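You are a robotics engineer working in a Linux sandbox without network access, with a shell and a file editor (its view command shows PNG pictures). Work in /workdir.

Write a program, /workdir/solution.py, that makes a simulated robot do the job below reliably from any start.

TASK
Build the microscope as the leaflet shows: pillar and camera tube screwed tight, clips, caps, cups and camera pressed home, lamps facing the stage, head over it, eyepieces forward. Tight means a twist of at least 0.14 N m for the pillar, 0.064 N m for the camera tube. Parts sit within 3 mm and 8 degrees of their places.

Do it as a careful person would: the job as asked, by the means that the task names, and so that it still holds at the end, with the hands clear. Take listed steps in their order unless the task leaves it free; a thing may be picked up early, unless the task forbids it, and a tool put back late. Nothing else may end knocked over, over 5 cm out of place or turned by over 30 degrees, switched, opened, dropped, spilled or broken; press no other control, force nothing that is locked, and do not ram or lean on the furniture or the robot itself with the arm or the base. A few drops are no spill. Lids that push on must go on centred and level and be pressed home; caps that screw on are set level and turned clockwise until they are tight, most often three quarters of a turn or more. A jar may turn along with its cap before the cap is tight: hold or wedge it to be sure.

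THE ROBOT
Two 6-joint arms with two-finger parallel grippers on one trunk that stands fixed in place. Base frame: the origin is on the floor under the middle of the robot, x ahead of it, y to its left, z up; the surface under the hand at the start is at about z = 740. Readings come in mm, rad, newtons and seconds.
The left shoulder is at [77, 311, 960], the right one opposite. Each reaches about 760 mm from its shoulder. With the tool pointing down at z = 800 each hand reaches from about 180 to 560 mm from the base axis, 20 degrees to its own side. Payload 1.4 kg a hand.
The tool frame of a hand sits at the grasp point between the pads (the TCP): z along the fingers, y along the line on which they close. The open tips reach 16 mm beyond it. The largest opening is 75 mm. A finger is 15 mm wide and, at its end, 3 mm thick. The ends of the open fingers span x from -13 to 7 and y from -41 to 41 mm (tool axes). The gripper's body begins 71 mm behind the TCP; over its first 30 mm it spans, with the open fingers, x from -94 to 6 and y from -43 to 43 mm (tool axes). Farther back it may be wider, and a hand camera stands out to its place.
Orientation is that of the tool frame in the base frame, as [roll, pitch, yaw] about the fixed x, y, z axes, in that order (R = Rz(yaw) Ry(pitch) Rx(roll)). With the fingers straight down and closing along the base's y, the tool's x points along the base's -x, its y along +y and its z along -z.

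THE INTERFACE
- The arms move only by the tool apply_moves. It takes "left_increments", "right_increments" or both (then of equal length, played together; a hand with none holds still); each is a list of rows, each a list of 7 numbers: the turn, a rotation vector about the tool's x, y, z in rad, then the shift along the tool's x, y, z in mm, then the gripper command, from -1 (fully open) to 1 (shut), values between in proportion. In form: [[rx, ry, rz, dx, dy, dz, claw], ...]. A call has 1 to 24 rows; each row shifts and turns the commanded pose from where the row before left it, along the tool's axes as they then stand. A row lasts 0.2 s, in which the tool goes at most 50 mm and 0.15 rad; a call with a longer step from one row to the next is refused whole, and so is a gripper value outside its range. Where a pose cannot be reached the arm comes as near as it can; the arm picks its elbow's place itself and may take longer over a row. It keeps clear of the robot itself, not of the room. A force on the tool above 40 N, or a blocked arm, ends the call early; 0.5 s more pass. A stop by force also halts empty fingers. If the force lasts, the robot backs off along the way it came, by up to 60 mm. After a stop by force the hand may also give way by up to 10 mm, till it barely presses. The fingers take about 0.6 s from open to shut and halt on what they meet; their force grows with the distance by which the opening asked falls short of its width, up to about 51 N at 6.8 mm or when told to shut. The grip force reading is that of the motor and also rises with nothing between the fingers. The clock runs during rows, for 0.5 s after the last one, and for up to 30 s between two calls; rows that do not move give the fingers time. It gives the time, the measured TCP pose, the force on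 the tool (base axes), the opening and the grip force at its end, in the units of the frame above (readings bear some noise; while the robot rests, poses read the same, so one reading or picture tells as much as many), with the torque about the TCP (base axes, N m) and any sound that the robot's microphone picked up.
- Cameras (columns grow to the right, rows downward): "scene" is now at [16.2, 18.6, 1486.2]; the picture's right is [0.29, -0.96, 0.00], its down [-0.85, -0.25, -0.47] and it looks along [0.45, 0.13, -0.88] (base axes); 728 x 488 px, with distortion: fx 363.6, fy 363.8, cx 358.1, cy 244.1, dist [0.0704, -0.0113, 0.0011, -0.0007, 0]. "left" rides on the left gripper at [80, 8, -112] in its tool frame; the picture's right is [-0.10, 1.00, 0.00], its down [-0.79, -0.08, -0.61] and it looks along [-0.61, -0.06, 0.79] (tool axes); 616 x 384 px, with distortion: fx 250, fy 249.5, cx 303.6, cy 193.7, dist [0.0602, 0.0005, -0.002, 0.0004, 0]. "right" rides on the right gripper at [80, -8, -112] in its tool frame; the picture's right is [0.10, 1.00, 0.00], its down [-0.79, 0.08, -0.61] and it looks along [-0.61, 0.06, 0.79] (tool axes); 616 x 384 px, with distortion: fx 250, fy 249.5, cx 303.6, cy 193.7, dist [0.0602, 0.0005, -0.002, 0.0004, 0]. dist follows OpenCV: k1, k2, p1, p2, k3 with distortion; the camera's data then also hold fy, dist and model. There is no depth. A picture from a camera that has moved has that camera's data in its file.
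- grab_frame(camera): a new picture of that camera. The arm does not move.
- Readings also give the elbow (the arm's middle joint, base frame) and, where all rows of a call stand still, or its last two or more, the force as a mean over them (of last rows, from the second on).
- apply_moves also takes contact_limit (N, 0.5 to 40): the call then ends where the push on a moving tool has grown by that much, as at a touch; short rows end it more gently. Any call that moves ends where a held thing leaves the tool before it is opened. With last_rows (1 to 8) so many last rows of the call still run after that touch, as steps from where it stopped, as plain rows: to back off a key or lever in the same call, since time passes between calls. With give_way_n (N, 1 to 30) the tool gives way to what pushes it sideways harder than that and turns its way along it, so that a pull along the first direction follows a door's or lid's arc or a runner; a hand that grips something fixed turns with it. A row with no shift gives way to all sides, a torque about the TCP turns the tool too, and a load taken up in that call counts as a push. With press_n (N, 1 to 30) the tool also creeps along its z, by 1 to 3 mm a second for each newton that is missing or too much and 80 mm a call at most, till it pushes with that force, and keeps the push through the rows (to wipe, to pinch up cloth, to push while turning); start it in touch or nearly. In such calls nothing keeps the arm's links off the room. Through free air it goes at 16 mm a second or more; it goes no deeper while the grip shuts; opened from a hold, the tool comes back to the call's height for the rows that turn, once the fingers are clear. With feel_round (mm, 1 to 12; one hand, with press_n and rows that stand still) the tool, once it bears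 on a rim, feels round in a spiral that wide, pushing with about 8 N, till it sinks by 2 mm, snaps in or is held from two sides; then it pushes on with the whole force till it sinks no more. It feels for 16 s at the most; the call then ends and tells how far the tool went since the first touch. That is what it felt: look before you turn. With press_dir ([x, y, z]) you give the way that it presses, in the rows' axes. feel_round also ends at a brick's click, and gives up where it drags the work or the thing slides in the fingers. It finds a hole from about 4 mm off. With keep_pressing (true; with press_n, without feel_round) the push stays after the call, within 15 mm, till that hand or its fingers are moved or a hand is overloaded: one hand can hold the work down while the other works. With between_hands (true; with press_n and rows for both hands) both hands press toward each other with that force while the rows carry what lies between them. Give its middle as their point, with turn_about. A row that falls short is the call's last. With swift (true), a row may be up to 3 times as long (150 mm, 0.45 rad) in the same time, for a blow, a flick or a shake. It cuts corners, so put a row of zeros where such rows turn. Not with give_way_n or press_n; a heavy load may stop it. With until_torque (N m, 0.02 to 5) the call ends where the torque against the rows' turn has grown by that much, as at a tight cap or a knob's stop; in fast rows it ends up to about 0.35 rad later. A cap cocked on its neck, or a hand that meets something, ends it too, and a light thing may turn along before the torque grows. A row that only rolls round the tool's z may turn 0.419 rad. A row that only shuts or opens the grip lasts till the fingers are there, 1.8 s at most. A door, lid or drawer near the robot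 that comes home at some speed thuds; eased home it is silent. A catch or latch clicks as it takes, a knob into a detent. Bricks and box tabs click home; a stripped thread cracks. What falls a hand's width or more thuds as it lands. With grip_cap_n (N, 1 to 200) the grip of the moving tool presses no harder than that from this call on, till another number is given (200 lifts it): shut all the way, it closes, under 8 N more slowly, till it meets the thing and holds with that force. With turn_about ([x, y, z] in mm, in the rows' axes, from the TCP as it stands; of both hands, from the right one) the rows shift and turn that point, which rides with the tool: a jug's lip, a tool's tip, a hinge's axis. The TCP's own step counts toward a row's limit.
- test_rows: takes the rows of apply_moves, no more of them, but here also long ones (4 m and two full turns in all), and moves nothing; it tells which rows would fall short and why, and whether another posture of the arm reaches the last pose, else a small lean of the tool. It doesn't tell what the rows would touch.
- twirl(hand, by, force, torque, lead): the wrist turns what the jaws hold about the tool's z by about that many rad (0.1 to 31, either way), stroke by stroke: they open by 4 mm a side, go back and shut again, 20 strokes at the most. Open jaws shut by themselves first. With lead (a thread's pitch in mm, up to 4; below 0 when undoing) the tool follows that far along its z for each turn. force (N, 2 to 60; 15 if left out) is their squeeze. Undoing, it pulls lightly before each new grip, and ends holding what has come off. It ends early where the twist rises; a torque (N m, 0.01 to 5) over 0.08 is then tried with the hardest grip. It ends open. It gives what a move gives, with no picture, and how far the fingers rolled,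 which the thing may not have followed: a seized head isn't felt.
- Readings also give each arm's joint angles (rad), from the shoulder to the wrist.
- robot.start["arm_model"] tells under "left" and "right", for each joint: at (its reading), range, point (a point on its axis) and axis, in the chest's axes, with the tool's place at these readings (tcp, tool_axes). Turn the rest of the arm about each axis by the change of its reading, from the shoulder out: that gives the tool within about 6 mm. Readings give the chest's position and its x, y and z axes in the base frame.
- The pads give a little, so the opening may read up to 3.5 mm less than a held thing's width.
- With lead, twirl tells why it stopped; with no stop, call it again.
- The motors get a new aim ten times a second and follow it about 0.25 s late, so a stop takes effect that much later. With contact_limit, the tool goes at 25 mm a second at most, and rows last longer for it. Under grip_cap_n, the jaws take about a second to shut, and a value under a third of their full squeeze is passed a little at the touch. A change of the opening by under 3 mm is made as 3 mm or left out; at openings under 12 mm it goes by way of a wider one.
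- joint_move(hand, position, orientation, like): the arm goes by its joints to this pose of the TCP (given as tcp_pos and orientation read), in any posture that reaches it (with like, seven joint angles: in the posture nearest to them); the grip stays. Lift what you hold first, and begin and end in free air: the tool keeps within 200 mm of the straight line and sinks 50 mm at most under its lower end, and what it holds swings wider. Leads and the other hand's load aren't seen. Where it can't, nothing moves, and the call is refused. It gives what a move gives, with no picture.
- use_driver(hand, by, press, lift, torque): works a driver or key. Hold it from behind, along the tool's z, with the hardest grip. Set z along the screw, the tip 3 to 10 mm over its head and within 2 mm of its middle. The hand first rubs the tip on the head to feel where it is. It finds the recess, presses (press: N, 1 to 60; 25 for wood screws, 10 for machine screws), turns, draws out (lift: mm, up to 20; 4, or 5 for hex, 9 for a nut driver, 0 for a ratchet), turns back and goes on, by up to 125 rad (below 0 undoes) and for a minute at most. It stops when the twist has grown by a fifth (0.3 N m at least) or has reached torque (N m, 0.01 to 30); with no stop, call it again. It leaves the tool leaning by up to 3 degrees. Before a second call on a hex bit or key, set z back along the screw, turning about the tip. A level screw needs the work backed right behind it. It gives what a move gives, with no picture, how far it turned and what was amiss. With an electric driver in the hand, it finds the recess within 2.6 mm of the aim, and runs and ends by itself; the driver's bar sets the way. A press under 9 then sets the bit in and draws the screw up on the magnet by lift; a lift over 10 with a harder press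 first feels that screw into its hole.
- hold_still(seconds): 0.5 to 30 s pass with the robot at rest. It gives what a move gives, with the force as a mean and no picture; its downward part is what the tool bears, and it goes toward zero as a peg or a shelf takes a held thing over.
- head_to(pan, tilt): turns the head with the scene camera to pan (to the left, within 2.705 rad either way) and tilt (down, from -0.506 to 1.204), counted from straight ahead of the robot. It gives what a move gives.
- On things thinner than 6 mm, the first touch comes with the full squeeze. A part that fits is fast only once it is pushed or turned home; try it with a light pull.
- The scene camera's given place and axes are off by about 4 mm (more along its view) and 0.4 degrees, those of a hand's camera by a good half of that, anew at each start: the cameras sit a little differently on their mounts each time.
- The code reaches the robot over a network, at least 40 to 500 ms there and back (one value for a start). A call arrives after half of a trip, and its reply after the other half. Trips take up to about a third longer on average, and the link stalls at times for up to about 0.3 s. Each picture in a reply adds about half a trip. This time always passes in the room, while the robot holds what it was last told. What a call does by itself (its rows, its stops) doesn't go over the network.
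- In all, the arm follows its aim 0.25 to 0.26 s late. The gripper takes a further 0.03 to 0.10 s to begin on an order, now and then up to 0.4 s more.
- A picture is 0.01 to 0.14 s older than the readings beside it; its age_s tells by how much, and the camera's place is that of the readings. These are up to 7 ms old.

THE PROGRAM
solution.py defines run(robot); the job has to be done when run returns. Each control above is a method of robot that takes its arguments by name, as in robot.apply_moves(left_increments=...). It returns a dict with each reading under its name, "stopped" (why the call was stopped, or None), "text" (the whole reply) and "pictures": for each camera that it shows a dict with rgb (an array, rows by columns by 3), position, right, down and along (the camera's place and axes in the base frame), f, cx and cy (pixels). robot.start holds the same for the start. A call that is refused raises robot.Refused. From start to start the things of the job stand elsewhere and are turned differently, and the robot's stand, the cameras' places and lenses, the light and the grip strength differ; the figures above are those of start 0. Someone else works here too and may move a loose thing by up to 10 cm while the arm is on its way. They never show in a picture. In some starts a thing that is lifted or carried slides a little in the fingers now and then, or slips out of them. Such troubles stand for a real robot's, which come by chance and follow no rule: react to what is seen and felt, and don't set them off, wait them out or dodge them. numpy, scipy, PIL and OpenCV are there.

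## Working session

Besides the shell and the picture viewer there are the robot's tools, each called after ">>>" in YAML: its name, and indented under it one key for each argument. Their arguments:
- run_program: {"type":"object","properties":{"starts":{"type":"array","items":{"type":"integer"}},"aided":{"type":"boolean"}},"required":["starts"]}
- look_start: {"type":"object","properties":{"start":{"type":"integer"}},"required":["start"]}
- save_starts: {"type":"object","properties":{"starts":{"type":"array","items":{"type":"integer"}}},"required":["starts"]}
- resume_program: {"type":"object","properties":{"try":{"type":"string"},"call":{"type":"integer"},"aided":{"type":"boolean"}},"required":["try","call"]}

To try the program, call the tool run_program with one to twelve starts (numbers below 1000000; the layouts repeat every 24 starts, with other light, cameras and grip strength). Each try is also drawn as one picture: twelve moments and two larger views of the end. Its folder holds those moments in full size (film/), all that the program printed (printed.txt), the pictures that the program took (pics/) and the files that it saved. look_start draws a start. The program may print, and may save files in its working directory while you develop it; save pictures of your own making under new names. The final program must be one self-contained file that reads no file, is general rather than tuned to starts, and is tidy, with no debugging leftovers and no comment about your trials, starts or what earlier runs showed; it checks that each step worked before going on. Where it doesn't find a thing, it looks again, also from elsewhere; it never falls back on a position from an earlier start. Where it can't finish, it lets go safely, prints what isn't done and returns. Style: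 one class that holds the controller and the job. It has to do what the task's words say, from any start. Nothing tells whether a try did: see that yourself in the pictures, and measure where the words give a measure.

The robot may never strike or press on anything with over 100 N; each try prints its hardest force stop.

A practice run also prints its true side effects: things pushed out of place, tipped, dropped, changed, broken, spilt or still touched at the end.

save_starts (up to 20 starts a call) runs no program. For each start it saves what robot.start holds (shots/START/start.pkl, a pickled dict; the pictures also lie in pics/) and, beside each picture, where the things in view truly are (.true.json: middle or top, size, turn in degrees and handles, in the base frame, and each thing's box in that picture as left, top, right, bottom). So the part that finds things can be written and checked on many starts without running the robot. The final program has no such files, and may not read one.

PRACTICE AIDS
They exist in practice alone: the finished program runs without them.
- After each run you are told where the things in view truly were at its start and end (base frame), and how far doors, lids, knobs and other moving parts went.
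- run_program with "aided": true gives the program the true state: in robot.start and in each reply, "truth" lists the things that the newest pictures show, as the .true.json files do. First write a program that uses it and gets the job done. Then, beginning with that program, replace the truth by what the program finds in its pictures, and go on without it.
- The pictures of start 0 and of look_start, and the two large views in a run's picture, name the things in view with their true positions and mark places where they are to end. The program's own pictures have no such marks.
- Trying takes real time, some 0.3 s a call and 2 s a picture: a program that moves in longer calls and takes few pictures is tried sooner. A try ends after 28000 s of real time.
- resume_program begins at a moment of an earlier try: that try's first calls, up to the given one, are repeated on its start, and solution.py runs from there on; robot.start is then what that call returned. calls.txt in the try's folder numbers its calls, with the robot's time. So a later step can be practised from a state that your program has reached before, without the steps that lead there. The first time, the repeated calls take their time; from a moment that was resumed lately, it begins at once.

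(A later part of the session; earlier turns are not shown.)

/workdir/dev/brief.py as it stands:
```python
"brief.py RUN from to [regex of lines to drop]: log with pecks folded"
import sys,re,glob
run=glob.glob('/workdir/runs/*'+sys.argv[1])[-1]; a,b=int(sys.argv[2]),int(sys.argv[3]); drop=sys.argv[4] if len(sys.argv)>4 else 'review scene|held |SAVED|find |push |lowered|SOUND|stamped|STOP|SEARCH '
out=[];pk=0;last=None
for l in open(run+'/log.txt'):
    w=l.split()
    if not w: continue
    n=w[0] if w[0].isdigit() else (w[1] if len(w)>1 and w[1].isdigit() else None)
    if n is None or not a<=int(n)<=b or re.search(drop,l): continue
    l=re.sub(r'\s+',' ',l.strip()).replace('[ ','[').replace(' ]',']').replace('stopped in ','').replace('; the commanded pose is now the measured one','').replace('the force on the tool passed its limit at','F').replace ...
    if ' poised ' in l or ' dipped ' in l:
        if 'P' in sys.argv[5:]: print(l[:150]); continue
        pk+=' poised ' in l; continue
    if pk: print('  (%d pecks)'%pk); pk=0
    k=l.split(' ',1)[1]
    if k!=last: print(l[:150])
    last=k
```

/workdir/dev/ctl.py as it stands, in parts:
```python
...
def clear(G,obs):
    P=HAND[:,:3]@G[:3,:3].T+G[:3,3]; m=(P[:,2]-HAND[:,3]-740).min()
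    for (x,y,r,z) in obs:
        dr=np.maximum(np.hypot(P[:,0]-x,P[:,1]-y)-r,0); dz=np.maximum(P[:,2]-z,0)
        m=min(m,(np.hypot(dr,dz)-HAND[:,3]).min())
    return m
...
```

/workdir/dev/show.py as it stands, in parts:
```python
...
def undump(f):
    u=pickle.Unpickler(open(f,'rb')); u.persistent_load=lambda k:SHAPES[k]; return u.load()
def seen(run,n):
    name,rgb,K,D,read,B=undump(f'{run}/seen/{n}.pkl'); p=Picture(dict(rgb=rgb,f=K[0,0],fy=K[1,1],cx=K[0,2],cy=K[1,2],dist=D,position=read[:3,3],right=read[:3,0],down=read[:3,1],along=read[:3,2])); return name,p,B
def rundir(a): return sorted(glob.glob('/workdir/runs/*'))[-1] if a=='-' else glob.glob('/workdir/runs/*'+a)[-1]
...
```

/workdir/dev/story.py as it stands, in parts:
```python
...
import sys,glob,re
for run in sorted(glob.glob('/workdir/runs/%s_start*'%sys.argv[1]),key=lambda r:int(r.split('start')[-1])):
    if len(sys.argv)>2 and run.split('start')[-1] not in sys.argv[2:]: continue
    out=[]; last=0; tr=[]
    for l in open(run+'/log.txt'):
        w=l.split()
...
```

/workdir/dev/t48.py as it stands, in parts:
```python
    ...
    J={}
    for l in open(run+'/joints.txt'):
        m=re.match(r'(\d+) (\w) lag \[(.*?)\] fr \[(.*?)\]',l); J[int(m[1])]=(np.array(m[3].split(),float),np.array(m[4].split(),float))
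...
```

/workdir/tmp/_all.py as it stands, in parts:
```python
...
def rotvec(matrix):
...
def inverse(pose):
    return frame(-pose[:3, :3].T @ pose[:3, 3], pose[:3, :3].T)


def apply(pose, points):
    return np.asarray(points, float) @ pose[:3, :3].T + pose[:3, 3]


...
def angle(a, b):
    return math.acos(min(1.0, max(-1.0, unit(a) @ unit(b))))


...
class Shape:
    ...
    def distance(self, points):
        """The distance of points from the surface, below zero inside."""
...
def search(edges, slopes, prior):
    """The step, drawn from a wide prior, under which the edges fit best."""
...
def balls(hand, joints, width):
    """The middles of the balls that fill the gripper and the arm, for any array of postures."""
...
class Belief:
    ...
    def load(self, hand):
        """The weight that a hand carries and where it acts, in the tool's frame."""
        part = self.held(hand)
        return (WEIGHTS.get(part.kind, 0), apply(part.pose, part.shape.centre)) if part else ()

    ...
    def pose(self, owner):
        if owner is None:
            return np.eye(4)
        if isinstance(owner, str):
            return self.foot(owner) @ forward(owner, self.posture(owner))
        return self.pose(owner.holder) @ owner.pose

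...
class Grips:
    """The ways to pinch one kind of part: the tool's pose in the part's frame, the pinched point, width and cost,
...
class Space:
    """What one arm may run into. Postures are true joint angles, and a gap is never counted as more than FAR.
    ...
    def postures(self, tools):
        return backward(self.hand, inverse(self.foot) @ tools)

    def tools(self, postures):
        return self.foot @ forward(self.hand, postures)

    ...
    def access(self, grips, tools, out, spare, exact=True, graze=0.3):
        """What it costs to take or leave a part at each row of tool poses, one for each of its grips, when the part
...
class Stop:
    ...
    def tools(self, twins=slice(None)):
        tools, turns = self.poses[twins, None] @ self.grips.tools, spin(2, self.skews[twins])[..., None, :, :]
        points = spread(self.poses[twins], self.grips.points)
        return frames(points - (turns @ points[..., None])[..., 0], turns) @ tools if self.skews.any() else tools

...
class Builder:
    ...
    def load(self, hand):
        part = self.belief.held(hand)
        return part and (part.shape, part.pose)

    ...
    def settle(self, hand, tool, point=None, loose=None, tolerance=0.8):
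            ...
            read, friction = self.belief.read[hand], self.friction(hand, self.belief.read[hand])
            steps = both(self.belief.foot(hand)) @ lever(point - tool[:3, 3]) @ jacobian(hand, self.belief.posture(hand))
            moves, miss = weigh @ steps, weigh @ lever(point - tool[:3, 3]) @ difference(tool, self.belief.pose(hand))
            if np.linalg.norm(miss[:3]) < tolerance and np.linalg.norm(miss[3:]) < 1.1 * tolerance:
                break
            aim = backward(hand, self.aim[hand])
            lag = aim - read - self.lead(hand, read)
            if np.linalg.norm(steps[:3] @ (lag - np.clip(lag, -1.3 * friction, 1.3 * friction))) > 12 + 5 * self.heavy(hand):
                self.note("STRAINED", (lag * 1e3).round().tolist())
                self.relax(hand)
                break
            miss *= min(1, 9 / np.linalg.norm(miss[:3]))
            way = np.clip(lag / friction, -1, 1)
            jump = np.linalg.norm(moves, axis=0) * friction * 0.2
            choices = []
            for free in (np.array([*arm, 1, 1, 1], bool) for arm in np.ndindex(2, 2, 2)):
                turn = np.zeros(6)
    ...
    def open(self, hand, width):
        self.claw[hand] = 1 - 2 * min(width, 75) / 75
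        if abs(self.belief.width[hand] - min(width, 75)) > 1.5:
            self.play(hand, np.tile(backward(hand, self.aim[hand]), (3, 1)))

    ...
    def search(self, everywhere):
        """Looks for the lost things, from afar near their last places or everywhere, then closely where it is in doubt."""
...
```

```bash
cd /workdir/dev; cat > inway.py <<'EOF'
"inway.py RUN: what was nearest when something was in the way / strained"
from show import *
import re
for run in sorted(glob.glob('/workdir/runs/%s_start*'%sys.argv[1]),key=lambda r:int(r.split('start')[-1])):
    J={int(l.split()[0]):l for l in open(run+'/joints.txt')}; seens=sorted(int(f[:-4]) for f in os.listdir(run+'/seen')); done=set()
    for l in open(run+'/log.txt'):
        if 'STRAINED' not in l: continue
        n=int(l.split()[0]); s=max(k for k in seens if k<=n)
        if s in done: continue
        done.add(s); j=J[max(k for k in J if k<=n)]; h={'l':'left','r':'right'}[j.split()[1]]
        name,p,B=seen(run,s); T=B.pose(h).copy(); T[:3,3]=[float(v) for v in re.search(r'tcp \[(.*?)\]',j).group(1).split()]
        S=Space(B,h); q=S.postures(T); pts=apply(S.foot,balls(h,q,B.width[h])); out=[]
        for t in B.things:
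            if t.lost or t.holder==h: continue
            d=t.shape.distance(apply(inverse(B.pose(t)),pts))-RADII; i=d.argmin()
            if d[i]<12: out.append((round(d[i],1),'%s %.1f b%s@%s'%(t.kind,d[i],BALLS[i,[0,2]].round().astype(int) if i<len(BALLS) else i-len(BALLS),apply(inverse(B.pose(t)),pts[i]).round().astype(int))))
        held=B.held(h)
        print(run.split('start')[-1],n,h[0],'w%.0f'%B.width[h],'HOLD '+held.kind if held else '','tilt%.0f'%(angle(T[:3,2],-Z)/DEG),'low%.0f'%((pts[:,2]-RADII).min()-TABLE),re.sub(r'\s+',' ','; '.join(o[1] for o in sorted(out)[:2])))
EOF
python inway.py 035
```

```text
4 341 l w24  tilt31 low1 clip 4.2 b[ 6 15]@[ 3 -14 9]
4 1582 l w31 HOLD cup tilt47 low220 eyepiece 10.8 b[ 6 15]@[-3 15 40]
4 1598 l w31 HOLD cup tilt47 low219 eyepiece 9.7 b[ 6 15]@[-3 10 39]
5 235 l w26  tilt33 low3 wide tray 3.4 b[-89 -52]@[144 17 13]; clip 5.1 b[ 6 15]@[ 8 -14 9]
5 522 l w25  tilt32 low3 clip 3.4 b[ 6 15]@[ 4 -17 8]
5 1073 r w30 HOLD head tilt99 low109 
5 1088 r w30 HOLD head tilt35 low105 
5 1328 l w63  tilt39 low179 head 4.2 b[ 6 15]@[31 -5 64]
5 1345 l w36  tilt30 low195 head -1.1 b[ 6 15]@[ 12 -56 80]
5 1359 l w63  tilt41 low178 head 1.7 b[ 6 15]@[ 21 -11 63]; tube 8.8 b[-3 15]@[ 22 -13 7]
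5 1378 l w63  tilt32 low178 head 4.7 b[ 6 15]@[32 -6 63]
9 1166 l w71  tilt7 low91 head 2.1 b[ 6 15]@[ 35 -21 59]
9 1227 r w44  tilt0 low11 camera 3.0 b[-27 -15]@[-20 -20 42]; tube 5.0 b[ 6 11]@[ 4 22 18]
9 1376 l w63  tilt10 low177 head 0.4 b[ 6 15]@[ 27 -20 62]; tube 11.7 b[-18 -6]@[29 -7 24]
9 1549 l w31 HOLD cup tilt48 low215 eyepiece 5.8 b[ 6 15]@[ 3 14 35]
10 333 r w24  tilt33 low2 clip 2.8 b[ 6 15]@[ 5 -16 8]
10 350 r w24  tilt49 low1 clip 4.4 b[-3 15]@[ 5 -15 9]
10 412 r w24  tilt33 low2 clip 4.9 b[ 6 15]@[ 4 -15 10]
10 711 r w25  tilt33 low3 clip 5.1 b[ 6 15]@[ 5 -14 10]
11 207 l w25  tilt33 low6 wide tray 1.8 b[-3 15]@[ 74 -56 8]; clip 2.2 b[ 6 15]@[ 3 -14 7]
11 326 r w25  tilt32 low2 clip 1.8 b[ 6 15]@[ 4 -16 7]
11 924 r w69  tilt68 low38 head -5.8 b[ 6 15]@[22 27 47]
14 427 l w31  tilt17 low9 base 2.6 b[-18 -6]@[-89 1 26]; lamp 6.0 b[-9 6]@[-9 -6 45]
15 1401 l w65  tilt8 low176 head 0.6 b[ 6 15]@[-23 -7 62]
19 316 r w25  tilt32 low2 clip 5.5 b[ 2 15]@[ 2 -12 15]
19 391 l w25  tilt45 low-1 clip 6.3 b[-3 15]@[ -3 -15 12]; cup 7.5 b[ 4 -6]@[27 2 18]
19 480 r w24  tilt31 low2 lamp 0.4 b[-27 -15]@[ -9 -39 57]; clip 3.7 b[ 6 15]@[ 4 -13 9]
19 887 r w71  tilt61 low105 arm -6.7 b[ 2 15]@[ 27 -34 30]
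19 905 l w71  tilt5 low147 arm 2.6 b[ 2 15]@[-20 -55 49]
19 1057 r w29 HOLD head tilt50 low89 
19 1111 l w70 HOLD head tilt56 low213 
19 1139 l w70 HOLD head tilt11 low119 
20 481 l w24  tilt17 low6 wide tray 1.8 b[ 6 15]@[142 32 8]; clip 2.5 b[5 6]@[ 7 -14 7]
20 744 r w21  tilt19 low60 lamp 3.0 b[ 6 11]@[ 6 3 43]
20 1311 r w63  tilt16 low173 head 2.7 b[ 6 15]@[-32 -18 59]
22 1179 l w63  tilt16 low174 head 2.3 b[ 6 15]@[ 35 -19 59]
23 308 r w24  tilt30 low2 clip 4.2 b[ 6 15]@[ 3 -15 9]
23 622 r w24  tilt32 low1 clip 2.0 b[ 6 15]@[ 3 -14 7]
23 1349 l w63  tilt8 low174 head 2.9 b[ 6 15]@[ 32 -19 59]
23 1527 l w63  tilt9 low173 head 2.5 b[ 6 15]@[ 35 -19 59]
23 1702 l w44  tilt23 low244 camera 1.6 b[ 6 15]@[-21 -12 34]
23 1717 l w45  tilt25 low248 camera 2.9 b[-3 15]@[ 0 23 37]
23 1735 l w44  tilt29 low223 camera 2.0 b[ 6 15]@[-6 22 12]
23 1747 l w44  tilt62 low223 camera 2.9 b[ 6 15]@[22 0 38]
23 1787 l w46  tilt22 low246 camera 3.0 b[ 6 15]@[ -9 -23 35]
23 1802 l w46  tilt39 low242 camera 5.2 b[-3 15]@[-25 -1 37]
23 2056 l w46  tilt30 low243 camera 3.6 b[ 6 15]@[-8 24 32]
23 2080 r w45  tilt61 low204 camera 0.2 b[-3 15]@[-20 5 20]; tube 11.3 b[ 6 15]@[ 4 -21 46]
23 2115 r w44  tilt90 low134 camera 3.4 b[ 4 -6]@[ 25 -18 23]
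23 2126 l w45  tilt37 low235 camera 0.0 b[-3 15]@[ 5 20 30]
23 2150 r w44  tilt75 low179 camera 2.8 b[ 2 15]@[-23 -7 34]
```

```bash
cd /workdir/dev; D='review scene|held |SAVED|find |lowered|STOP|SEARCH |poised|dipped|push|SOUND|retrace'; python brief.py 035_start23 1600 1760 "$D" | head -48
```

```text
1603 watch ((0.83 0.68) (0.82 0.68)) [-0.8 0.6 5.4] ~[0.4 0.2 1.3] t1/0 y47.0 z973.0
1608 watch ((0.78 0.69)) [0.4 -0.7 12.4] ~[-0.4 -0.4 2.6] t1/0 y47.0 z979.0
1628 watch ((0.83 0.68) (0.81 0.65)) [-1. 0.8 5.7] ~[0.2 -0.4 0.1] t1/1 y47.0 z974.0
1633 watch ((0.83 0.67)) [0.3 -0.6 9.6] ~[0.2 -0.4 1.4] t1/1 y47.0 z977.0
1649 watch ((0.78 0.66) (0.72 0.70)) [-0.3 0.5 2.4] ~[0.4 -0.9 1.] t1/1 y45.0 z970.0
1658 confirm camera 0.77 [-0.1 -0. 0.2] tilt 0.39 yaw -40.39 ~[1. 0.3 -0.3] t1/1 y46.0 z969.0
1658 stroke camera left -49.61 -49.61 29.43 [-0. -0. 22.]
1665 review left (0.82) ~[1.1 0.6 -0.4] t1/1 y46.0 z969.0
1667 review left (0.81) ~[1. 0.6 -0.3] t1/1 y46.0 z969.0
1673 grasp camera [0.2 0.0 0.1|-0.2 -0.3 0.3] 37.40 38.00
1674 swivel -49.61 -49.04 -0.13
1679 confirm camera 0.80 [-0.2 -0.2 0.2] tilt 0.82 yaw 42.28
1679 stroke camera left -42.28 -42.28 22.07 [-0. -0. 22.]
1685 review left (0.75) ~[1.1 -0.4 -0.2] t0/1 y-3.0 z969.0
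1687 review left (0.74) ~[1.1 -0.4 -0.3] t0/1 y-3.0 z969.0
1690 grasp camera [0.5 0.2 -0.5|0.3 0.2 0.1] 37.30 38.00
1691 swivel -42.28 -41.56 -0.12
1695 confirm camera 0.76 [-0.2 -0.2 0.4] tilt 1.40 yaw 6.95 ~[-0.7 -0.3 -0.2] t2/1 y-44.0 z969.0
1695 stroke camera left -6.95 -6.95 24.23 [-0. 0. 22.]
1699 review left (0.45) ~[-0.2 0.3 -0.] t1/1 y-44.0 z969.0
1701 review left (0.43) ~[-0.1 0.3 -0.] t1/1 y-43.0 z969.0
1702 STRAINED (10.00 52.00 16.00 -44.00 -14.00 -3.00)
1706 STRAINED (11.00 49.00 18.00 -56.00 -18.00 -0.00)
1707 TROUBLE something is in the way at the camera
1710 stroke camera left -9.01 -9.01 21.69 [0. -0. 22.]
1714 review left (0.48) ~[1. 0.2 -0.2] t1/1 y-42.0 z969.0
1716 review left (0.13) ~[1.3 1.2 -0.2] t1/1 y-39.0 z969.0
1717 STRAINED (-20.00 30.00 32.00 -42.00 -60.00 -12.00)
1722 STRAINED (-16.00 34.00 27.00 -36.00 -62.00 -6.00)
1723 TROUBLE something is in the way at the camera
1727 stroke camera left -8.76 -8.76 29.26 [-0. 0. 22.]
1730 review left (0.21) ~[1.4 1.5 -0.3] t1/1 y-32.0 z969.0
1732 review left (0.37) ~[0.4 0.4 -0.3] t1/1 y-31.0 z969.0
1735 STRAINED (-7.00 22.00 8.00 -63.00 13.00 11.00)
1739 STRAINED (-10.00 27.00 33.00 -67.00 -8.00 13.00)
1740 TROUBLE something is in the way at the camera
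1742 stroke camera left -8.83 -8.83 59.11 [-0. -0. 22.]
1745 review left (0.59) ~[0.4 0.5 -0.3] t1/1 y-27.0 z969.0
1747 review left (0.40) ~[0.3 1.6 -0.3] t1/1 y-27.0 z969.0
1747 STRAINED (6.00 24.00 21.00 42.00 29.00 17.00)
1752 STRAINED (-6.00 31.00 14.00 44.00 35.00 -14.00)
1753 TROUBLE something is in the way at the camera
1756 stroke camera left -8.79 -8.79 67.23 [-0. -0. 22.]
1759 review left (0.50) ~[1.3 0.1 -0.4] t1/1 y-26.0 z969.0
```

```bash
cd /workdir/dev; cat > t50.py <<'EOF'
from show import *
for run,f in (('035_start21',1279),('035_start21',1532),('035_start5',1405),('035_start11',None),('035_start10',None),('035_start22',None),('035_start20',None)):
    run=rundir(run); fs=sorted(int(x[6:-4]) for x in os.listdir(run) if x.startswith('state_')); f=f or fs[-1]
    n,d=undump(f'{run}/state_{f}.pkl'); B=d['belief']; B.failed.clear(); arm=B.of('arm')[0]; head=B.of('head')[0]
    G=Grips.of('arm'); pose=B.pose(arm); print(run[-10:],f,'base',B.pose(B.of('base')[0])[:2,3].round(),'arm yaw',round(rotvec(inverse(arm.seat.pose)@arm.pose)[2]/DEG,1))
    for h in SIDE:
        out=[]
        for part,wo in ((arm,[arm]),(arm,[t for t in B.things if t.seat and t.kind not in('clip','lamp','plate','filter')]),(head,[head])):
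            G=Grips.of(part.kind); pose=B.pose(part)
            c=Space(B,h,wo,True).access(G,(pose@G.tools)[None],np.zeros(3),10)[0]; i=c.argmin()
            out.append('%d ok, best %.1f %s t%.0f'%(np.isfinite(c).sum(),c[i],G.points[i].round(),angle((pose@G.tools[i])[:3,2],-Z)/DEG))
        print('   ',h,out)
EOF
python t50.py
```

```text
35_start21 1279 base [507.  38.] arm yaw 2.4
    left ['0 ok, best inf [ 0.  0. 34.] t8', '65 ok, best 0.6 [ 0.  0. 34.] t54', '420 ok, best 0.7 [ 0. -3. 46.] t32']
    right ['0 ok, best inf [ 0.  0. 34.] t8', '38 ok, best 0.7 [  0. -39.  28.] t76', '334 ok, best 1.0 [ 0. -3. 46.] t39']
35_start21 1532 base [506.  38.] arm yaw -2.5
    left ['0 ok, best inf [ 0.  0. 34.] t8', '68 ok, best 0.6 [ 0.  0. 34.] t53', '203 ok, best 2.7 [-37. -38.  42.] t60']
    right ['0 ok, best inf [ 0.  0. 34.] t8', '36 ok, best 0.7 [  0. -39.  28.] t76', '145 ok, best 2.7 [ 37. -38.  42.] t82']
035_start5 1405 base [600. 158.] arm yaw 36.0
    left ['0 ok, best inf [ 0.  0. 34.] t8', '25 ok, best 0.7 [  0. -39.  28.] t76', '302 ok, best 1.7 [ 0.  7. 47.] t46']
    right ['0 ok, best inf [ 0.  0. 34.] t8', '9 ok, best 1.0 [  0. -39.  28.] t83', '258 ok, best 2.8 [ 28. -50.  72.] t84']
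35_start11 1531 base [544.  57.] arm yaw 2.6
    left ['0 ok, best inf [ 0.  0. 34.] t8', '54 ok, best 0.6 [  0. -39.  28.] t76', '193 ok, best 2.9 [-37. -38.  42.] t75']
    right ['0 ok, best inf [ 0.  0. 34.] t8', '22 ok, best 0.7 [  0. -39.  28.] t76', '200 ok, best 2.9 [ 37. -38.  42.] t60']
35_start10 1951 base [525.  18.] arm yaw -5.0
    left ['0 ok, best inf [ 0.  0. 34.] t8', '65 ok, best 0.6 [ 0.  0. 34.] t53', '211 ok, best 2.7 [-37. -38.  42.] t67']
    right ['0 ok, best inf [ 0.  0. 34.] t8', '38 ok, best 0.7 [  0. -39.  28.] t76', '163 ok, best 2.7 [ 37. -38.  42.] t83']
35_start22 1514 base [487.  69.] arm yaw -3.1
    left ['0 ok, best inf [ 0.  0. 34.] t8', '85 ok, best 0.6 [ 0.  0. 34.] t53', '215 ok, best 2.7 [-37. -38.  42.] t68']
    right ['0 ok, best inf [ 0.  0. 34.] t8', '38 ok, best 0.7 [  0. -39.  28.] t76', '165 ok, best 2.8 [ 37. -38.  42.] t82']
35_start20 1610 base [460.  -5.] arm yaw -3.6
    left ['0 ok, best inf [ 0.  0. 34.] t8', '77 ok, best 0.6 [ 0.  0. 34.] t46', '168 ok, best 2.7 [-37. -38.  42.] t75']
    right ['0 ok, best inf [ 0.  0. 34.] t8', '79 ok, best 0.6 [ 0.  0. 34.] t53', '220 ok, best 2.7 [ 37. -38.  42.] t60']
```

```bash
cd /workdir/dev; cat > t50.py <<'EOF'
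from show import *
for run,f in (('035_start21',1279),('035_start20',None),('035_start5',1405)):
    run=rundir(run); fs=sorted(int(x[6:-4]) for x in os.listdir(run) if x.startswith('state_')); f=f or fs[-1]
    n,d=undump(f'{run}/state_{f}.pkl'); B=d['belief']; B.failed.clear(); arm=B.of('arm')[0]; head=B.of('head')[0]
    G=Grips.of('arm'); pose=B.pose(arm); print(run[-10:],B.pose(B.of('base')[0])[:3,:].round(1).tolist())
    for h in SIDE:
        riders=[t for t in B.things if t.seat and t.kind not in('plate','filter')]
        c0=Space(B,h,riders,True).access(G,(pose@G.tools)[None],np.zeros(3),10)[0]
        out={}
        for k in riders:
            if k is arm: continue
            c=Space(B,h,[t for t in riders if t is not k],True).access(G,(pose@G.tools)[None],np.zeros(3),10)[0]; out[k.kind+str(len(out))]=int(np.isfinite(c).sum())
        print('   ',h,np.isfinite(c0).sum(),out)
        ok=np.isfinite(c0); print('   ',sorted({(tuple(G.points[i].round().astype(int).tolist()),tuple((G.tools[i][:3,2]*10).round().astype(int).tolist())) for i in np.flatnonzero(ok)})[::6])
EOF
python t50.py
```

```text
35_start21 [[-0.1, 1.0, 0.0, 506.5], [-1.0, -0.1, -0.0, 38.4], [-0.0, -0.0, 1.0, 740.0]]
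    left 65 {'head0': 0, 'pillar1': 65, 'sleeve2': 65, 'tube3': 1, 'cap4': 62, 'lamp5': 65, 'lamp6': 65, 'clip7': 65, 'clip8': 65}
    [((0, -39, 28), (0, 4, -9)), ((0, -39, 28), (0, 9, -4)), ((0, 0, 22), (0, 7, -7)), ((0, 0, 34), (0, 5, -9)), ((0, 0, 34), (2, 7, -7))]
    right 38 {'head0': 0, 'pillar1': 38, 'sleeve2': 38, 'tube3': 0, 'cap4': 38, 'lamp5': 38, 'lamp6': 38, 'clip7': 38, 'clip8': 38}
    [((0, -39, 28), (0, 6, -8)), ((0, -39, 28), (0, 10, -1)), ((0, 0, 34), (0, 7, -7))]
35_start20 [[0.3, 1.0, 0.0, 459.8], [-1.0, 0.3, 0.0, -5.3], [0.0, -0.0, 1.0, 740.0]]
    left 77 {'head0': 4, 'pillar1': 77, 'sleeve2': 77, 'camera3': 0, 'tube4': 5, 'eyepiece5': 21, 'eyepiece6': 17, 'cup7': 27, 'cup8': 31, 'cap9': 72, 'lamp10': 77, 'lamp11': 77, 'clip12': 77, 'clip13': 77}
    [((0, -39, 28), (0, 3, -10)), ((0, -39, 28), (0, 9, -5)), ((0, 0, 22), (0, 4, -9)), ((0, 0, 22), (2, 6, -8)), ((0, 0, 34), (0, 5, -9)), ((0, 0, 34), (2, 6, -8))]
    right 79 {'head0': 5, 'pillar1': 79, 'sleeve2': 79, 'camera3': 0, 'tube4': 7, 'eyepiece5': 19, 'eyepiece6': 21, 'cup7': 29, 'cup8': 30, 'cap9': 74, 'lamp10': 79, 'lamp11': 79, 'clip12': 79, 'clip13': 79}
    [((0, -39, 28), (0, 3, -10)), ((0, -39, 28), (0, 9, -5)), ((0, 0, 22), (-1, 5, -9)), ((0, 0, 22), (2, 6, -8)), ((0, 0, 34), (0, 4, -9)), ((0, 0, 34), (2, 6, -8))]
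035_start5 [[-0.1, 1.0, 0.0, 600.3], [-1.0, -0.1, -0.0, 158.0], [0.0, -0.0, 1.0, 740.0]]
    left 25 {'head0': 0, 'pillar1': 25, 'sleeve2': 25, 'tube3': 0, 'cap4': 25, 'lamp5': 25, 'lamp6': 25, 'clip7': 25, 'clip8': 25}
    [((0, -39, 28), (0, 7, -7)), ((0, 0, 34), (0, 8, -6))]
    right 9 {'head0': 0, 'pillar1': 9, 'sleeve2': 9, 'tube3': 0, 'cap4': 9, 'lamp5': 9, 'lamp6': 9, 'clip7': 9, 'clip8': 9}
    [((0, -39, 28), (0, 9, -4))]
```

```bash
cd /workdir/dev; D='review scene|SAVED|find |lowered|SEARCH |poised|dipped|push|SOUND|retrace'; python brief.py 035_start4 612 680 "$D" | head -30; grep -E "^6(4[0-9]|5[0-9]) " ../runs/035_start4/joints.txt | cut -c1-150; grep -E "^ *65[3-6]" ../runs/035_start4/calls.txt | cut -c1-300
```

```text
612 confirm clip 0.73 [1.2 0.4 -0.5] tilt 2.57 yaw -0.19 ~[-1.1 -0.6 0.5] t3/0 y-178.0 z764.0
612 == DONE clip
612 plan lamp 11.48 ((left 67.96))
617 review left (0.64) ~[0.5 3.6 -0.6] t89/90 y21.0 z748.0
619 review left (0.66) ~[0.4 3.5 -0.6] t89/90 y21.0 z748.0
625 grasp lamp [0.2 -0.9 -0.2|-0.2 -0.2 -0.1] 15.40 17.00
627 review left (0.73) ~[0.5 2.9 -0.7] t90/91 y5.0 z770.0
627 held 0.73 15.40
630 review left (0.81 0.84) ~[0.1 -0.3 -0.5] t1/1 y24.0 z818.0
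630 held 0.81 15.40
632 watch ((0.82 0.84)) [1.6 0.9 17.5] ~[0.7 -0.8 -0.5] t1/1 y24.0 z806.0
638 watch ((0.82 0.86)) [0. 0.3 2.1] ~[0.9 -0. -0.8] t0/0 y24.0 z791.0
644 confirm lamp 0.76 [-0.2 -0.2 0.6] tilt 2.64 yaw 152.86 ~[4.5 2. -0.] t3/3 y7.0 z788.0
644 stroke lamp left -152.86 -14.56 78.41 [0. -26.6 52.6]
649 review left (0.85) ~[3.9 2.4 0.4] t2/3 y7.0 z788.0
651 review left (0.52) ~[3.6 2.5 0.3] t1/3 y7.0 z788.0
654 grasp lamp [0.3 0.0 -0.2|0.1 0.2 0.0] 16.00 17.00
STOP 655 row 24 (left hand): F 40 N 
655 TROUBLE the left arm stopped: row 24 (left hand): F 40 N 
656 TROUBLE in recovery the left arm cannot reach
656 stroke lamp left -151.44 -14.42 83.30 [0. -26.6 52.6]
656 TROUBLE the left arm cannot reach
656 TROUBLE in recovery the left arm cannot reach
656 stroke lamp left -151.44 -14.42 83.30 [0. -26.6 52.6]
656 TROUBLE the left arm cannot reach
656 TROUBLE in recovery the left arm cannot reach
656 stroke lamp left -151.44 -14.42 83.30 [0. -26.6 52.6]
656 TROUBLE the left arm cannot reach
656 TROUBLE in recovery the left arm cannot reach
656 stroke lamp left -151.44 -14.42 83.30 [0. -26.6 52.6]
640 l lag [  0.  37.  20.  42.   9. -15.] fr [ 4. 17.  9.  9.  6.  7.] tcp [726.1 -34.7 817.2] w 15.4 f [ 1.4 -0.5  2.7]
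641 l lag [ 0. 15.  1. -0. -1.  1.] fr [ 4. 19. 10. 12.  7.  7.] tcp [725.5 -34.5 815.2] w 15.4 f [ 1.4 -0.7 -1.3]
642 l lag [ 0. 13. -1. -3. -2.  3.] fr [ 4. 19. 10. 11.  7.  7.] tcp [725.4 -34.4 815. ] w 23.4 f [-4.9  3.6  1.6]
643 l lag [ -6. -21.  10. -14.  -9. -11.] fr [ 4. 18. 10. 11.  7.  7.] tcp [694.5 -23.6 824.7] w 23.4 f [ 5.8 -2.4 -2.4]
647 l lag [  6.  16.  -4.   7.  -4. -14.] fr [ 4. 18. 10. 11.  7.  7.] tcp [689.9 -42.8 819.3] w 23.4 f [-2.8  1.3  2.4]
650 l lag [  5.  20. -17.   4.  11.  -3.] fr [ 4. 18. 10. 11.  6.  7.] tcp [711.6 -36.2 817.7] w 23.4 f [-5.1  2.8  2.2]
652 l lag [  4.  19. -14.   4.   3.   1.] fr [ 4. 18. 10. 11.  6.  7.] tcp [719.8 -36.  818.7] w 23.4 f [-4.3  2.9  3.3]
653 l lag [  3.  16. -11.  11.   3.   1.] fr [ 4. 19. 10. 11.  6.  7.] tcp [725.9 -35.2 818.5] w 23.4 f [-6.2  3.6  1.9]
654 l lag [  3.  14. -11.   9.   3.   1.] fr [ 4. 19. 10. 11.  6.  7.] tcp [725.6 -35.  816.7] w 16.0 f [-5.3  2.1  2.5]
655 l lag [ -1. -12.  25. -19.   0.  -6.] fr [ 4. 18.  9.  6. 10.  7.] tcp [544.8  51.7 820.7] w 15.4 f [-33.1  -2.8  10.6]
656 l lag [   3. -107.  160. -168.    5.  -27.] fr [ 4. 18.  9.  6. 10.  7.] tcp [533.   54.8 809. ] w 24.3 f [-1.7  1.8 -0.7]
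658 l lag [ 20.  34.  -5.  29.  -3. -19.] fr [ 4. 12.  8.  9.  7.  7.] tcp [475.1 417.8 793.5] w 24.3 f [ 0.5 -1.1  0.6]
653 1143.5 s apply_moves
654 1144.9 s apply_moves
655 1150.3 s apply_moves
656 1151.7 s apply_moves
```

```bash
cd /workdir; ls runs/035_start4 | grep -v state_; ls runs | tail -5; cat runs/035_start4/printed.txt | head -20; tail -3 runs/035_start4/calls.txt; grep -il "side effect" -r runs/035_start4/*.txt runs/*.txt 2>/dev/null
```

```text
__pycache__
calls.txt
film
film.png
joints.txt
log.txt
pics
printed.txt
prog.py
seen
solution.py
truth.pkl
035_start22
035_start23
035_start4
035_start5
035_start9
1781 3371.4 s apply_moves
1782 3373.7 s apply_moves
1783 3373.7 s grab_frame
```

View /workdir/runs/035_start4/film.png

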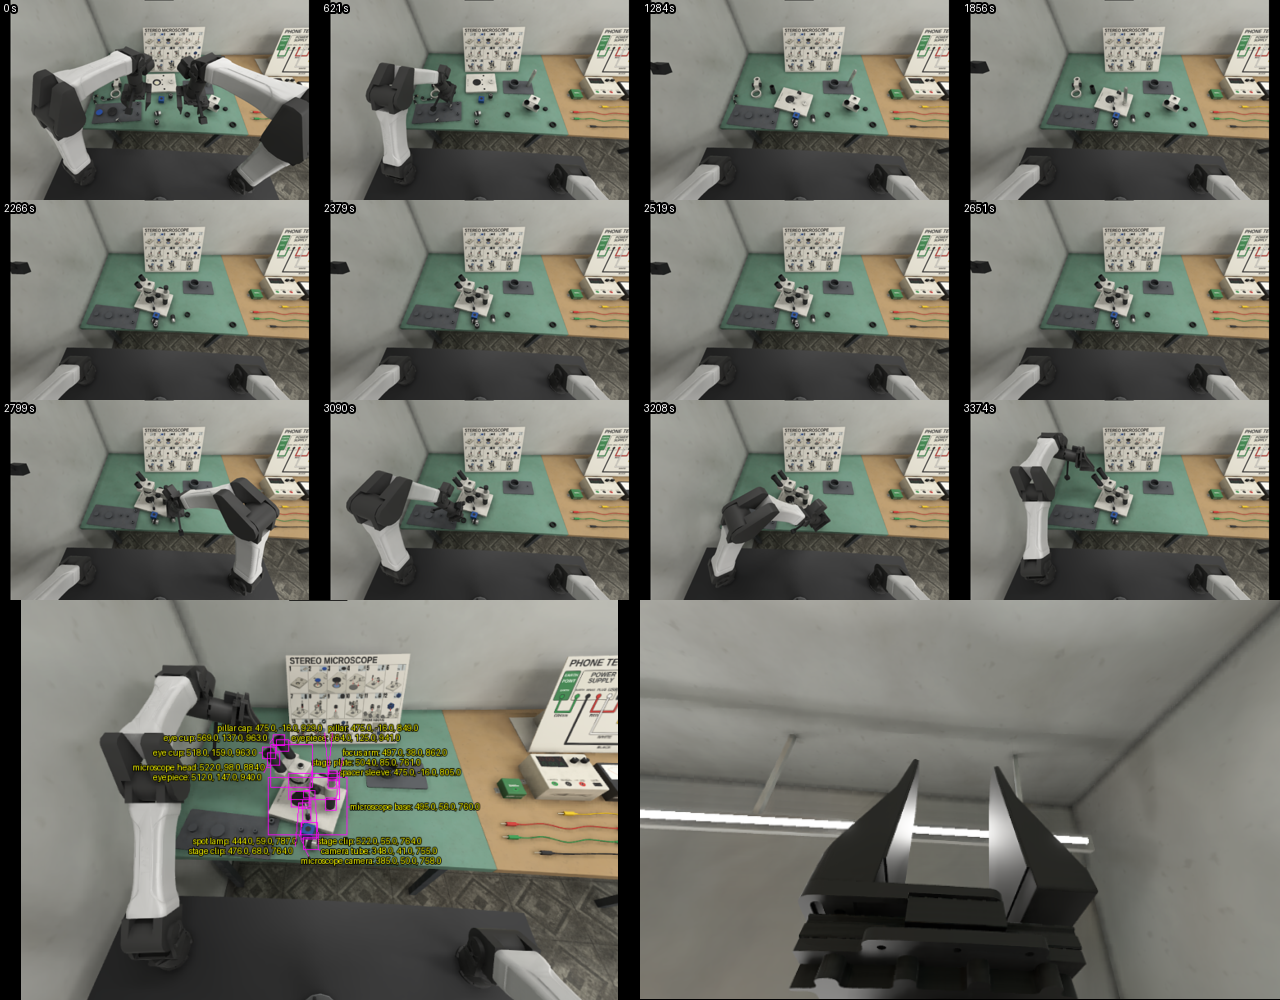

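```bash
cd /workdir/dev; D='review scene|SAVED|find |lowered|poised|dipped|push|SOUND|retrace'; python brief.py 035_start14 825 935 "$D" | head -40;  python brief.py 035_start14 1040 1100 "$D" | head -24
```

```text
826 review right (0.47) ~[-0.1 1.4 0.5] t1/5 y-39.0 z787.0
832 grasp lamp [0.2 0.3 0.3|-0.3 0.3 -0.0] 13.40 14.60
833 swivel -70.59 -70.32 -0.07
837 confirm lamp 0.83 [0.2 0.9 -0.4] tilt 3.07 yaw 29.76 ~[-0.5 -0.5 -1.1] t3/4 y-111.0 z788.0
837 stroke lamp left -29.76 -29.76 33.02 [0. 0. 13.5]
844 TROUBLE the base has been moved
846 SEARCH False (base)
858 SEARCHED () MB 264
858 stroke lamp left -30.15 -30.15 48.51 [0. 0. 13.5]
861 TROUBLE the base has been moved
863 SEARCH False (base)
873 SEARCHED () MB 264
873 stroke lamp right -30.20 -30.20 50.26 [0. 0. 8.5]
878 review right (0.72) ~[-7. -8. 0.] t4/5 y-150.0 z787.0
880 review right (0.80) ~[-7. -8. 0.1] t4/5 y-150.0 z787.0
884 grasp lamp [-0.4 -0.4 -0.8|-0.5 0.6 0.5] 13.70 14.60
885 swivel -30.14 -30.03 -0.04
889 confirm lamp 0.61 [0.5 0.9 -0.1] tilt 3.72 yaw -0.04 ~[-10.2 -3.9 -0.9] t4/4 y-180.0 z788.0
889 == DONE lamp
889 plan pillar 0.69 ((right 67.48))
894 review right (0.76) ~[-1.8 -2.3 -0.8] t0/0 y-90.0 z824.0
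896 review right (0.75) ~[-1.7 -2.4 -0.8] t0/0 y-90.0 z824.0
899 grasp pillar [0.6 0.1 -1.6|0.2 0.0 0.1] 21.20 22.00
901 review right (0.78) ~[-0.9 -2. -0.2] t1/0 y-90.0 z849.0
901 held 0.78 21.20
903 review right (0.70 None) ~[0.3 -1.3 -0.7] t0/1 y-46.0 z879.0
903 held 0.70 21.20
908 watch ((0.75 None) (0.71 0.75)) [1.3 2.2 21.8] ~[0.1 -1.1 0.6] t0/1 y-46.0 z870.0
916 watch ((0.71 None) (0.67 0.72)) [0.1 0.6 6.8] ~[0.7 -0.4 0.6] t0/0 y-46.0 z855.0
923 confirm pillar 0.67 [0.2 0.2 6.4] tilt 0.14 yaw -0.00 ~[0.4 -0.6 0.1] t0/0 y-46.0 z855.0
923 stroke pillar left -200.00 -111.11 67.38 [-0. 0. 100.]
930 TROUBLE the base has been moved
932 SEARCH False (base)
1044 twist (0.09 0.05) 3.74 ((pillar 850.00 169.00))
1051 twist (0.08 0.05) 4.03 ((pillar 850.00 77.00))
1059 twist (0.08 0.06) 4.32 ((pillar 849.00 -13.00))
1067 twist (0.27 0.22) 4.61 ((pillar 849.00 -45.00))
1069 confirm pillar 0.70 [0. -0. 0.] tilt 0.06 yaw 0.00 ~[-0. -0. -0.2] t0/0 y-45.0 z849.0
1069 == DONE pillar
1069 plan sleeve 1.01 ((left 59.98))
1073 TROUBLE the base has been moved
1075 SEARCH False (base)
1086 TROUBLE the base has been moved
1086 SEARCH False (base)
1098 TROUBLE the base has been moved
1098 SEARCH False (base)
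```

```bash
cd /workdir; cat src/f_belief.py
```

```text
# ---------------------------------------------------------------- what is known of the arms and the things

OFFSET, FLEX, LASH, PLAY, FOOT, MOUNT = (slice(i, i + 6) for i in range(0, 36, 6))
PLAY_SPREAD = np.array([0.8, 0.9, 1.2, 2, 2, 2]) * 1e-3
ARM_ERRORS = np.concatenate([np.zeros(6), [0, 0.8, 0.3, 7.4, 9, 0], [-1.5, -0.5, -0.1, -0.5, 0, -1], np.zeros(18)]) * 1e-3
ARM_SPREAD = np.concatenate([[0.02, 0.02, 0.02, 0.05, 0.03, 0.04], [0, 0.001, 0.002, 0.005, 0.007, 0], np.full(6, 0.001),
                             PLAY_SPREAD, [14, 10, 8, 0.004, 0.006, 0.004], [1.8, 1.8, 2.5, 0.004, 0.004, 0.004]])
SCENE_SPREAD = np.array([4, 4, 7, 0.008, 0.008, 0.008])
FIRST = {"left": 0, "right": 36, "scene": 72, "things": 78}
KIT = ["leaflet", "base", "wide tray", "small tray", "head", "arm", "pillar", "sleeve", "camera", "plate", "filter",
       "tube", "eyepiece", "eyepiece", "cup", "cup", "cap", "lamp", "lamp", "clip", "clip"]
NOWHERE = frame([-1e4, 0, -1e4])


def both(axes):
    return np.kron(np.eye(2), axes[:3, :3])


def doubt(shift, turn):
    """The covariance of a step with these deviations in mm and degrees, one number or three for each."""
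    return np.diag(np.concatenate([np.broadcast_to(shift, 3), np.broadcast_to(turn, 3) * DEG]) ** 2)


class Thing:
    """A part or a fixture. Its pose counts from its holder: the room (None), a hand's name or another thing."""

    def __init__(self, kind):
        self.kind, self.shape, self.pose, self.holder = kind, SHAPES[kind], NOWHERE, None
        self.seat, self.pinched, self.clues, self.sure, self.turns = None, None, [], False, 0.0

    @property
    def lost(self):
        return self.holder is None and self.pose[2, 3] < 0


class Belief:
    """One Kalman filter over the errors of the arms and the cameras and the poses of all things."""

    def __init__(self):
        self.things, self.errors = [Thing(kind) for kind in KIT], np.concatenate([ARM_ERRORS, ARM_ERRORS, np.zeros(6)])
        self.covariance = np.diag(np.concatenate([ARM_SPREAD, ARM_SPREAD, SCENE_SPREAD, np.zeros(6 * len(KIT))]) ** 2)
        self.read, self.width, self.mounts, self.greens, self.mat, self.floor = {}, {}, {}, {}, None, TABLE
        self.failed = []
        self.way, self.push = ({hand: np.zeros(6) for hand in SIDE} for _ in range(2))

    def span(self, owner, part=slice(0, 6)):
        first = FIRST[owner] if isinstance(owner, str) else FIRST["things"] + 6 * self.things.index(owner)
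        return slice(first + part.start, first + part.stop)

    def take_reading(self, hand, joints, width):
        """An arm's play changes as it moves, so what was learnt of it fades."""
        kept = math.exp(-np.linalg.norm(joints - self.read.get(hand, joints)) / 0.35)
        span = self.span(hand, PLAY)
        self.errors[span] *= kept
        self.covariance[span] *= kept
        self.covariance[:, span] *= kept
        self.covariance[span, span] += (1 - kept ** 2) * np.diag(PLAY_SPREAD ** 2)
        self.way[hand] = np.clip(self.way[hand] + (joints - self.read.get(hand, joints)) / 0.0015, -1, 1)
        self.read[hand], self.width[hand] = joints, width

    def distrust(self, hand):
        """Allows that an arm stands well off what its readings tell, for as long as it stays near this posture."""
        span = self.span(hand, PLAY)
        self.covariance[span, span] += np.diag(ARM_SPREAD[OFFSET] / 3) ** 2

    def arms(self):
        return {hand: (self.read[hand], self.width[hand], self.way[hand], self.push[hand]) for hand in SIDE}

    def recall(self, arms):
        """Takes the arms to be as they were at another time."""
        for hand, (read, width, way, push) in arms.items():
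            self.take_reading(hand, read, width)
            self.way[hand], self.push[hand] = way, push

    def state(self):
        return self.errors.copy(), self.covariance.copy(), [thing.pose for thing in self.things], self.arms()

    def restore(self, state):
        self.recall(state[3])
        self.errors, self.covariance = state[0].copy(), state[1].copy()
        for thing, pose in zip(self.things, state[2]):
            thing.pose = pose

    def of(self, *kinds):
        return [thing for thing in self.things if thing.kind in kinds]

    def held(self, hand):
        return next((thing for thing in self.things if thing.holder == hand), None)

    def torques(self, hand, read):
        """What weighs on an arm's joints: itself, its load and the push that it gives."""
        return burden(hand, read, *self.load(hand)) - self.push[hand]

    def load(self, hand):
        """The weight that a hand carries and where it acts, in the tool's frame."""
        part = self.held(hand)
        return (WEIGHTS.get(part.kind, 0), apply(part.pose, part.shape.centre)) if part else ()

    def bend(self, hand, read):
        """What has to be added to an arm's readings to get its true joint angles."""
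        offset, flex, lash, play = (self.errors[self.span(hand, part)] for part in (OFFSET, FLEX, LASH, PLAY))
        return offset + flex * self.torques(hand, read) + lash * self.way[hand] + play

    def posture(self, hand):
        return self.read[hand] + self.bend(hand, self.read[hand])

    def foot(self, hand):
        """Takes an arm's nominal frame to the room's."""
        return nudged(frame(shoulder(hand)), self.errors[self.span(hand, FOOT)]) @ frame(-shoulder(hand))

    def locate(self, owner):
        """The pose of a hand's tool or of a thing, and its step for a step of each of the filter's unknowns."""
        slopes = np.zeros((6, len(self.covariance)))
        if owner is None:
            return np.eye(4), slopes
        if isinstance(owner, str):
            joints, foot = self.posture(owner), self.foot(owner)
            pose, moves = foot @ forward(owner, joints), both(foot) @ jacobian(owner, joints)
            slopes[:, self.span(owner, OFFSET)] = slopes[:, self.span(owner, PLAY)] = moves
            slopes[:, self.span(owner, FLEX)] = moves * self.torques(owner, self.read[owner])
            slopes[:, self.span(owner, LASH)] = moves * self.way[owner]
            slopes[:, self.span(owner, FOOT)] = lever(pose[:3, 3] - shoulder(owner))
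            return pose, slopes
        holder, slopes = self.locate(owner.holder)
        pose = holder @ owner.pose
        slopes = lever(pose[:3, 3] - holder[:3, 3]) @ slopes
        slopes[:, self.span(owner)] += both(pose)
        return pose, slopes

    def pose(self, owner):
        if owner is None:
            return np.eye(4)
        if isinstance(owner, str):
            return self.foot(owner) @ forward(owner, self.posture(owner))
        return self.pose(owner.holder) @ owner.pose

    def camera(self, name, picture):
        if name == "scene":
            pose, slopes, span = picture.read, np.zeros((6, len(self.covariance))), self.span(name)
        else:
            tool, slopes = self.locate(name)
            mount = self.mounts.setdefault(name, inverse(forward(name, self.read[name])) @ picture.read)
            pose, span = tool @ mount, self.span(name, MOUNT)
            slopes = lever(pose[:3, 3] - tool[:3, 3]) @ slopes
        slopes[:, span] += both(pose)
        return pose @ nudged(np.eye(4), self.errors[span]), slopes

    def place(self, thing, pose, covariance=np.zeros((6, 6))):
        """Sets a thing down in the room; the covariance is that of a step of its middle, in the room's axes."""
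        thing.holder = None
        self.pin(thing, pose, 0)
        self.loosen(thing, covariance)

    def loosen(self, thing, covariance, step=np.zeros(6)):
        """Allows that a thing has moved against its holder; counted as a step of its middle in the room's axes."""
        own = lever(-thing.shape.middle) @ both(self.pose(thing)).T
        self.covariance[self.span(thing), self.span(thing)] += own @ covariance @ own.T
        thing.pose = thing.pose @ nudged(np.eye(4), own @ step)

    def in_grip(self, part, shift, turn):
        """The covariance of a step of a held part's middle, for deviations at the pinched point in the tool's axes."""
        moves = lever(self.pose(part)[:3, :3] @ (part.shape.middle - part.pinched)) @ both(self.pose(part.holder))
        return moves @ doubt(shift, turn) @ moves.T

    def pin(self, thing, pose, covariance):
        """Sets a thing's pose against its holder afresh; the covariance is that of a step in its own frame."""
        span, thing.pose = self.span(thing), pose
        self.covariance[span] = self.covariance[:, span] = 0
        self.covariance[span, span] = covariance

    def hand_over(self, thing, holder):
        """From now on a thing rides with another holder."""
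        (pose, slopes), (base, base_slopes), span = self.locate(thing), self.locate(holder), self.span(thing)
        change = np.eye(len(self.covariance))
        change[span] = both(pose).T @ (slopes - lever(pose[:3, 3] - base[:3, 3]) @ base_slopes)
        self.covariance = change @ self.covariance @ change.T
        thing.holder, thing.pose = holder, inverse(base) @ pose

    def update(self, slopes, information, gradient, floor):
        """Takes in evidence on the step that slopes stand for, which is never better than floor."""
        shared = self.covariance @ slopes.T
        gain = shared @ np.linalg.inv(np.eye(len(slopes)) + information @ (slopes @ shared + floor))
        change = gain @ gradient
        self.covariance -= gain @ information @ shared.T
        self.covariance = (self.covariance + self.covariance.T) / 2
        self.errors += change[:FIRST["things"]]
        for thing in self.things:
            thing.pose = thing.pose @ nudged(np.eye(4), change[self.span(thing)])

    def constrain(self, slopes, wanted, deviation):
        """Takes in that the steps which slopes stand for have these values."""
        information = np.diag(1 / np.broadcast_to(deviation, len(slopes)) ** 2)
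        self.update(slopes, information, information @ wanted, 0)

    def between(self, thing, other, point):
        """The slopes of a thing's step against another thing or a hand, taken at a point of the room."""
        (a, slopes), (b, other_slopes) = self.locate(thing), self.locate(other)
        return lever(point - a[:3, 3]) @ slopes - lever(point - b[:3, 3]) @ other_slopes

    def scene(self, *hands):
        """The shapes and poses of all things, then of the four fingers, then of the rest of the robot."""
        fingers, rest = [], [(TRUNK, np.eye(4))]
        for hand in hands or SIDE:
            tool, joints = self.pose(hand), apply(self.foot(hand), skeleton(hand, self.posture(hand))[1])
            fingers += [(FINGERS[way], tool @ frame(way * self.width[hand] / 2 * Y)) for way in (1, -1)]
            rest += [(link, frame(a, rot(swing(Z, b - a)))) for link, a, b in zip(LINKS, joints[1:], joints[2:])]
            rest.append((GRIPPER, tool))
        return [(thing.shape, self.pose(thing)) for thing in self.things] + fingers + rest

    def observe(self, name, picture, thing, least=0.42, extra=None):
        """Fits a thing, or with thing = 0 or 1 a finger of the camera's hand, and learns from it if it fits.

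        Gives the share of its edges that were found, or None if it is out of sight. With extra, the thing may have
        moved by a step of that covariance, and nothing is learnt: the share comes with their number and the step."""
        scene, (camera, camera_slopes) = self.scene(), self.camera(name, picture)
        if isinstance(thing, Thing):
            index, (pose, slopes) = self.things.index(thing), self.locate(thing)
        else:
            index, (tool, slopes) = len(self.things) + 2 * list(SIDE).index(name) + thing, self.locate(name)
            pose = scene[index][1]
            slopes = lever(pose[:3, 3] - tool[:3, 3]) @ slopes
        shape = scene[index][0]
        slopes = slopes - lever(pose[:3, 3] - camera[:3, 3]) @ camera_slopes
        sight = apply(pose, shape.middle) - camera[:3, 3]
        blur = 0.2 + 0.12 * np.linalg.norm(sight) / picture.lens[0, 0]
        floor = doubt(blur, blur / shape.radius / DEG)
        floor[:3, :3] += np.outer(sight, sight) * (blur / shape.radius) ** 2
        to_origin = lever(-pose[:3, :3] @ shape.middle)
        floor = to_origin @ floor @ to_origin.T
        prior = slopes @ self.covariance @ slopes.T + floor + (0 if extra is None else to_origin @ extra @ to_origin.T)
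        fit = align(picture, camera, scene, index, prior)
        if fit is None:
            return None
        step, information, gradient, share, count = fit
        if extra is not None:
            return share, count, lever(pose[:3, :3] @ shape.middle) @ step
        if step @ np.linalg.solve(prior, step) > 40:
            return 0.0
        if share > least:
            self.update(slopes, information, gradient, floor)
        return share
```

```bash
cd /workdir/dev; grep -E "^8(3[7-9]|4[0-9]|5[0-9]) " ../runs/035_start14/log.txt | cut -c1-150 | head -20; ls ../runs/035_start14/seen | sort -n | awk '$1+0>826 && $1+0<862' | tr '\n' ' '; ls ../runs/035_start14/seen | sort -n | awk '$1+0>1066 && $1+0<1090' | tr '\n' ' '
```

```text
837 confirm lamp 0.83 [ 0.2  0.9 -0.4] tilt 3.07 yaw 29.76 ~[-0.5 -0.5 -1.1] t3/4 y-111.0 z788.0
837 stroke lamp left -29.76 -29.76 33.02 [ 0.   0.  13.5]
844 TROUBLE the base has been moved
846 SEARCH False (base)
847 find base 0.60 1.21 True False
858 SEARCHED () MB 264
858 == SAVED search clock 1498 cpu 112 real 1749
858 stroke lamp left -30.15 -30.15 48.51 [ 0.   0.  13.5]
837.pkl 847.pkl 849.pkl 852.pkl 854.pkl 858.pkl 1069.pkl 1076.pkl 1078.pkl 1081.pkl 1083.pkl 1087.pkl 1089.pkl 
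```

```bash
cd /workdir/dev; ls ../runs/035_start14/pics | grep png | awk -F_ '$1+0>836 && $1+0<848' | tr '\n' ' '; S=420 C=3 python show.py 035_start14 '847:base*1.2' '858:base*1.2' '1076:base*1.2' '1087:base*1.2' '849:base*1.1' '852:base*1.1'; python - <<'EOF'
import pickle
T=pickle.load(open('/workdir/runs/035_start14/truth.pkl','rb'))
print([(k,x['centre'],x['yaw']) for k in sorted(T) if 800<k<1100 for x in T[k] if x['name']=='microscope base'][::4])
EOF
```

```text
843_left.png 847_scene.png [(801, [499.0, 50.0, 760.0], -90.0), (823, [499.0, 50.0, 760.0], -90.0), (847, [499.0, 50.0, 760.0], -90.0), (858, [499.0, 50.0, 760.0], -90.0), (870, [499.0, 50.0, 760.0], -90.0), (880, [499.0, 50.0, 760.0], -90.0), (896, [499.0, 50.0, 760.0], -90.0), (908, [499.0, 50.0, 760.0], -90.0), (933, [500.0, 50.0, 760.0], -90.0), (942, [500.0, 50.0, 760.0], -90.0), (1069, [500.0, 50.0, 760.0], -90.0), (1083, [500.0, 50.0, 760.0], -90.0), (1095, [500.0, 50.0, 760.0], -90.0)]
```

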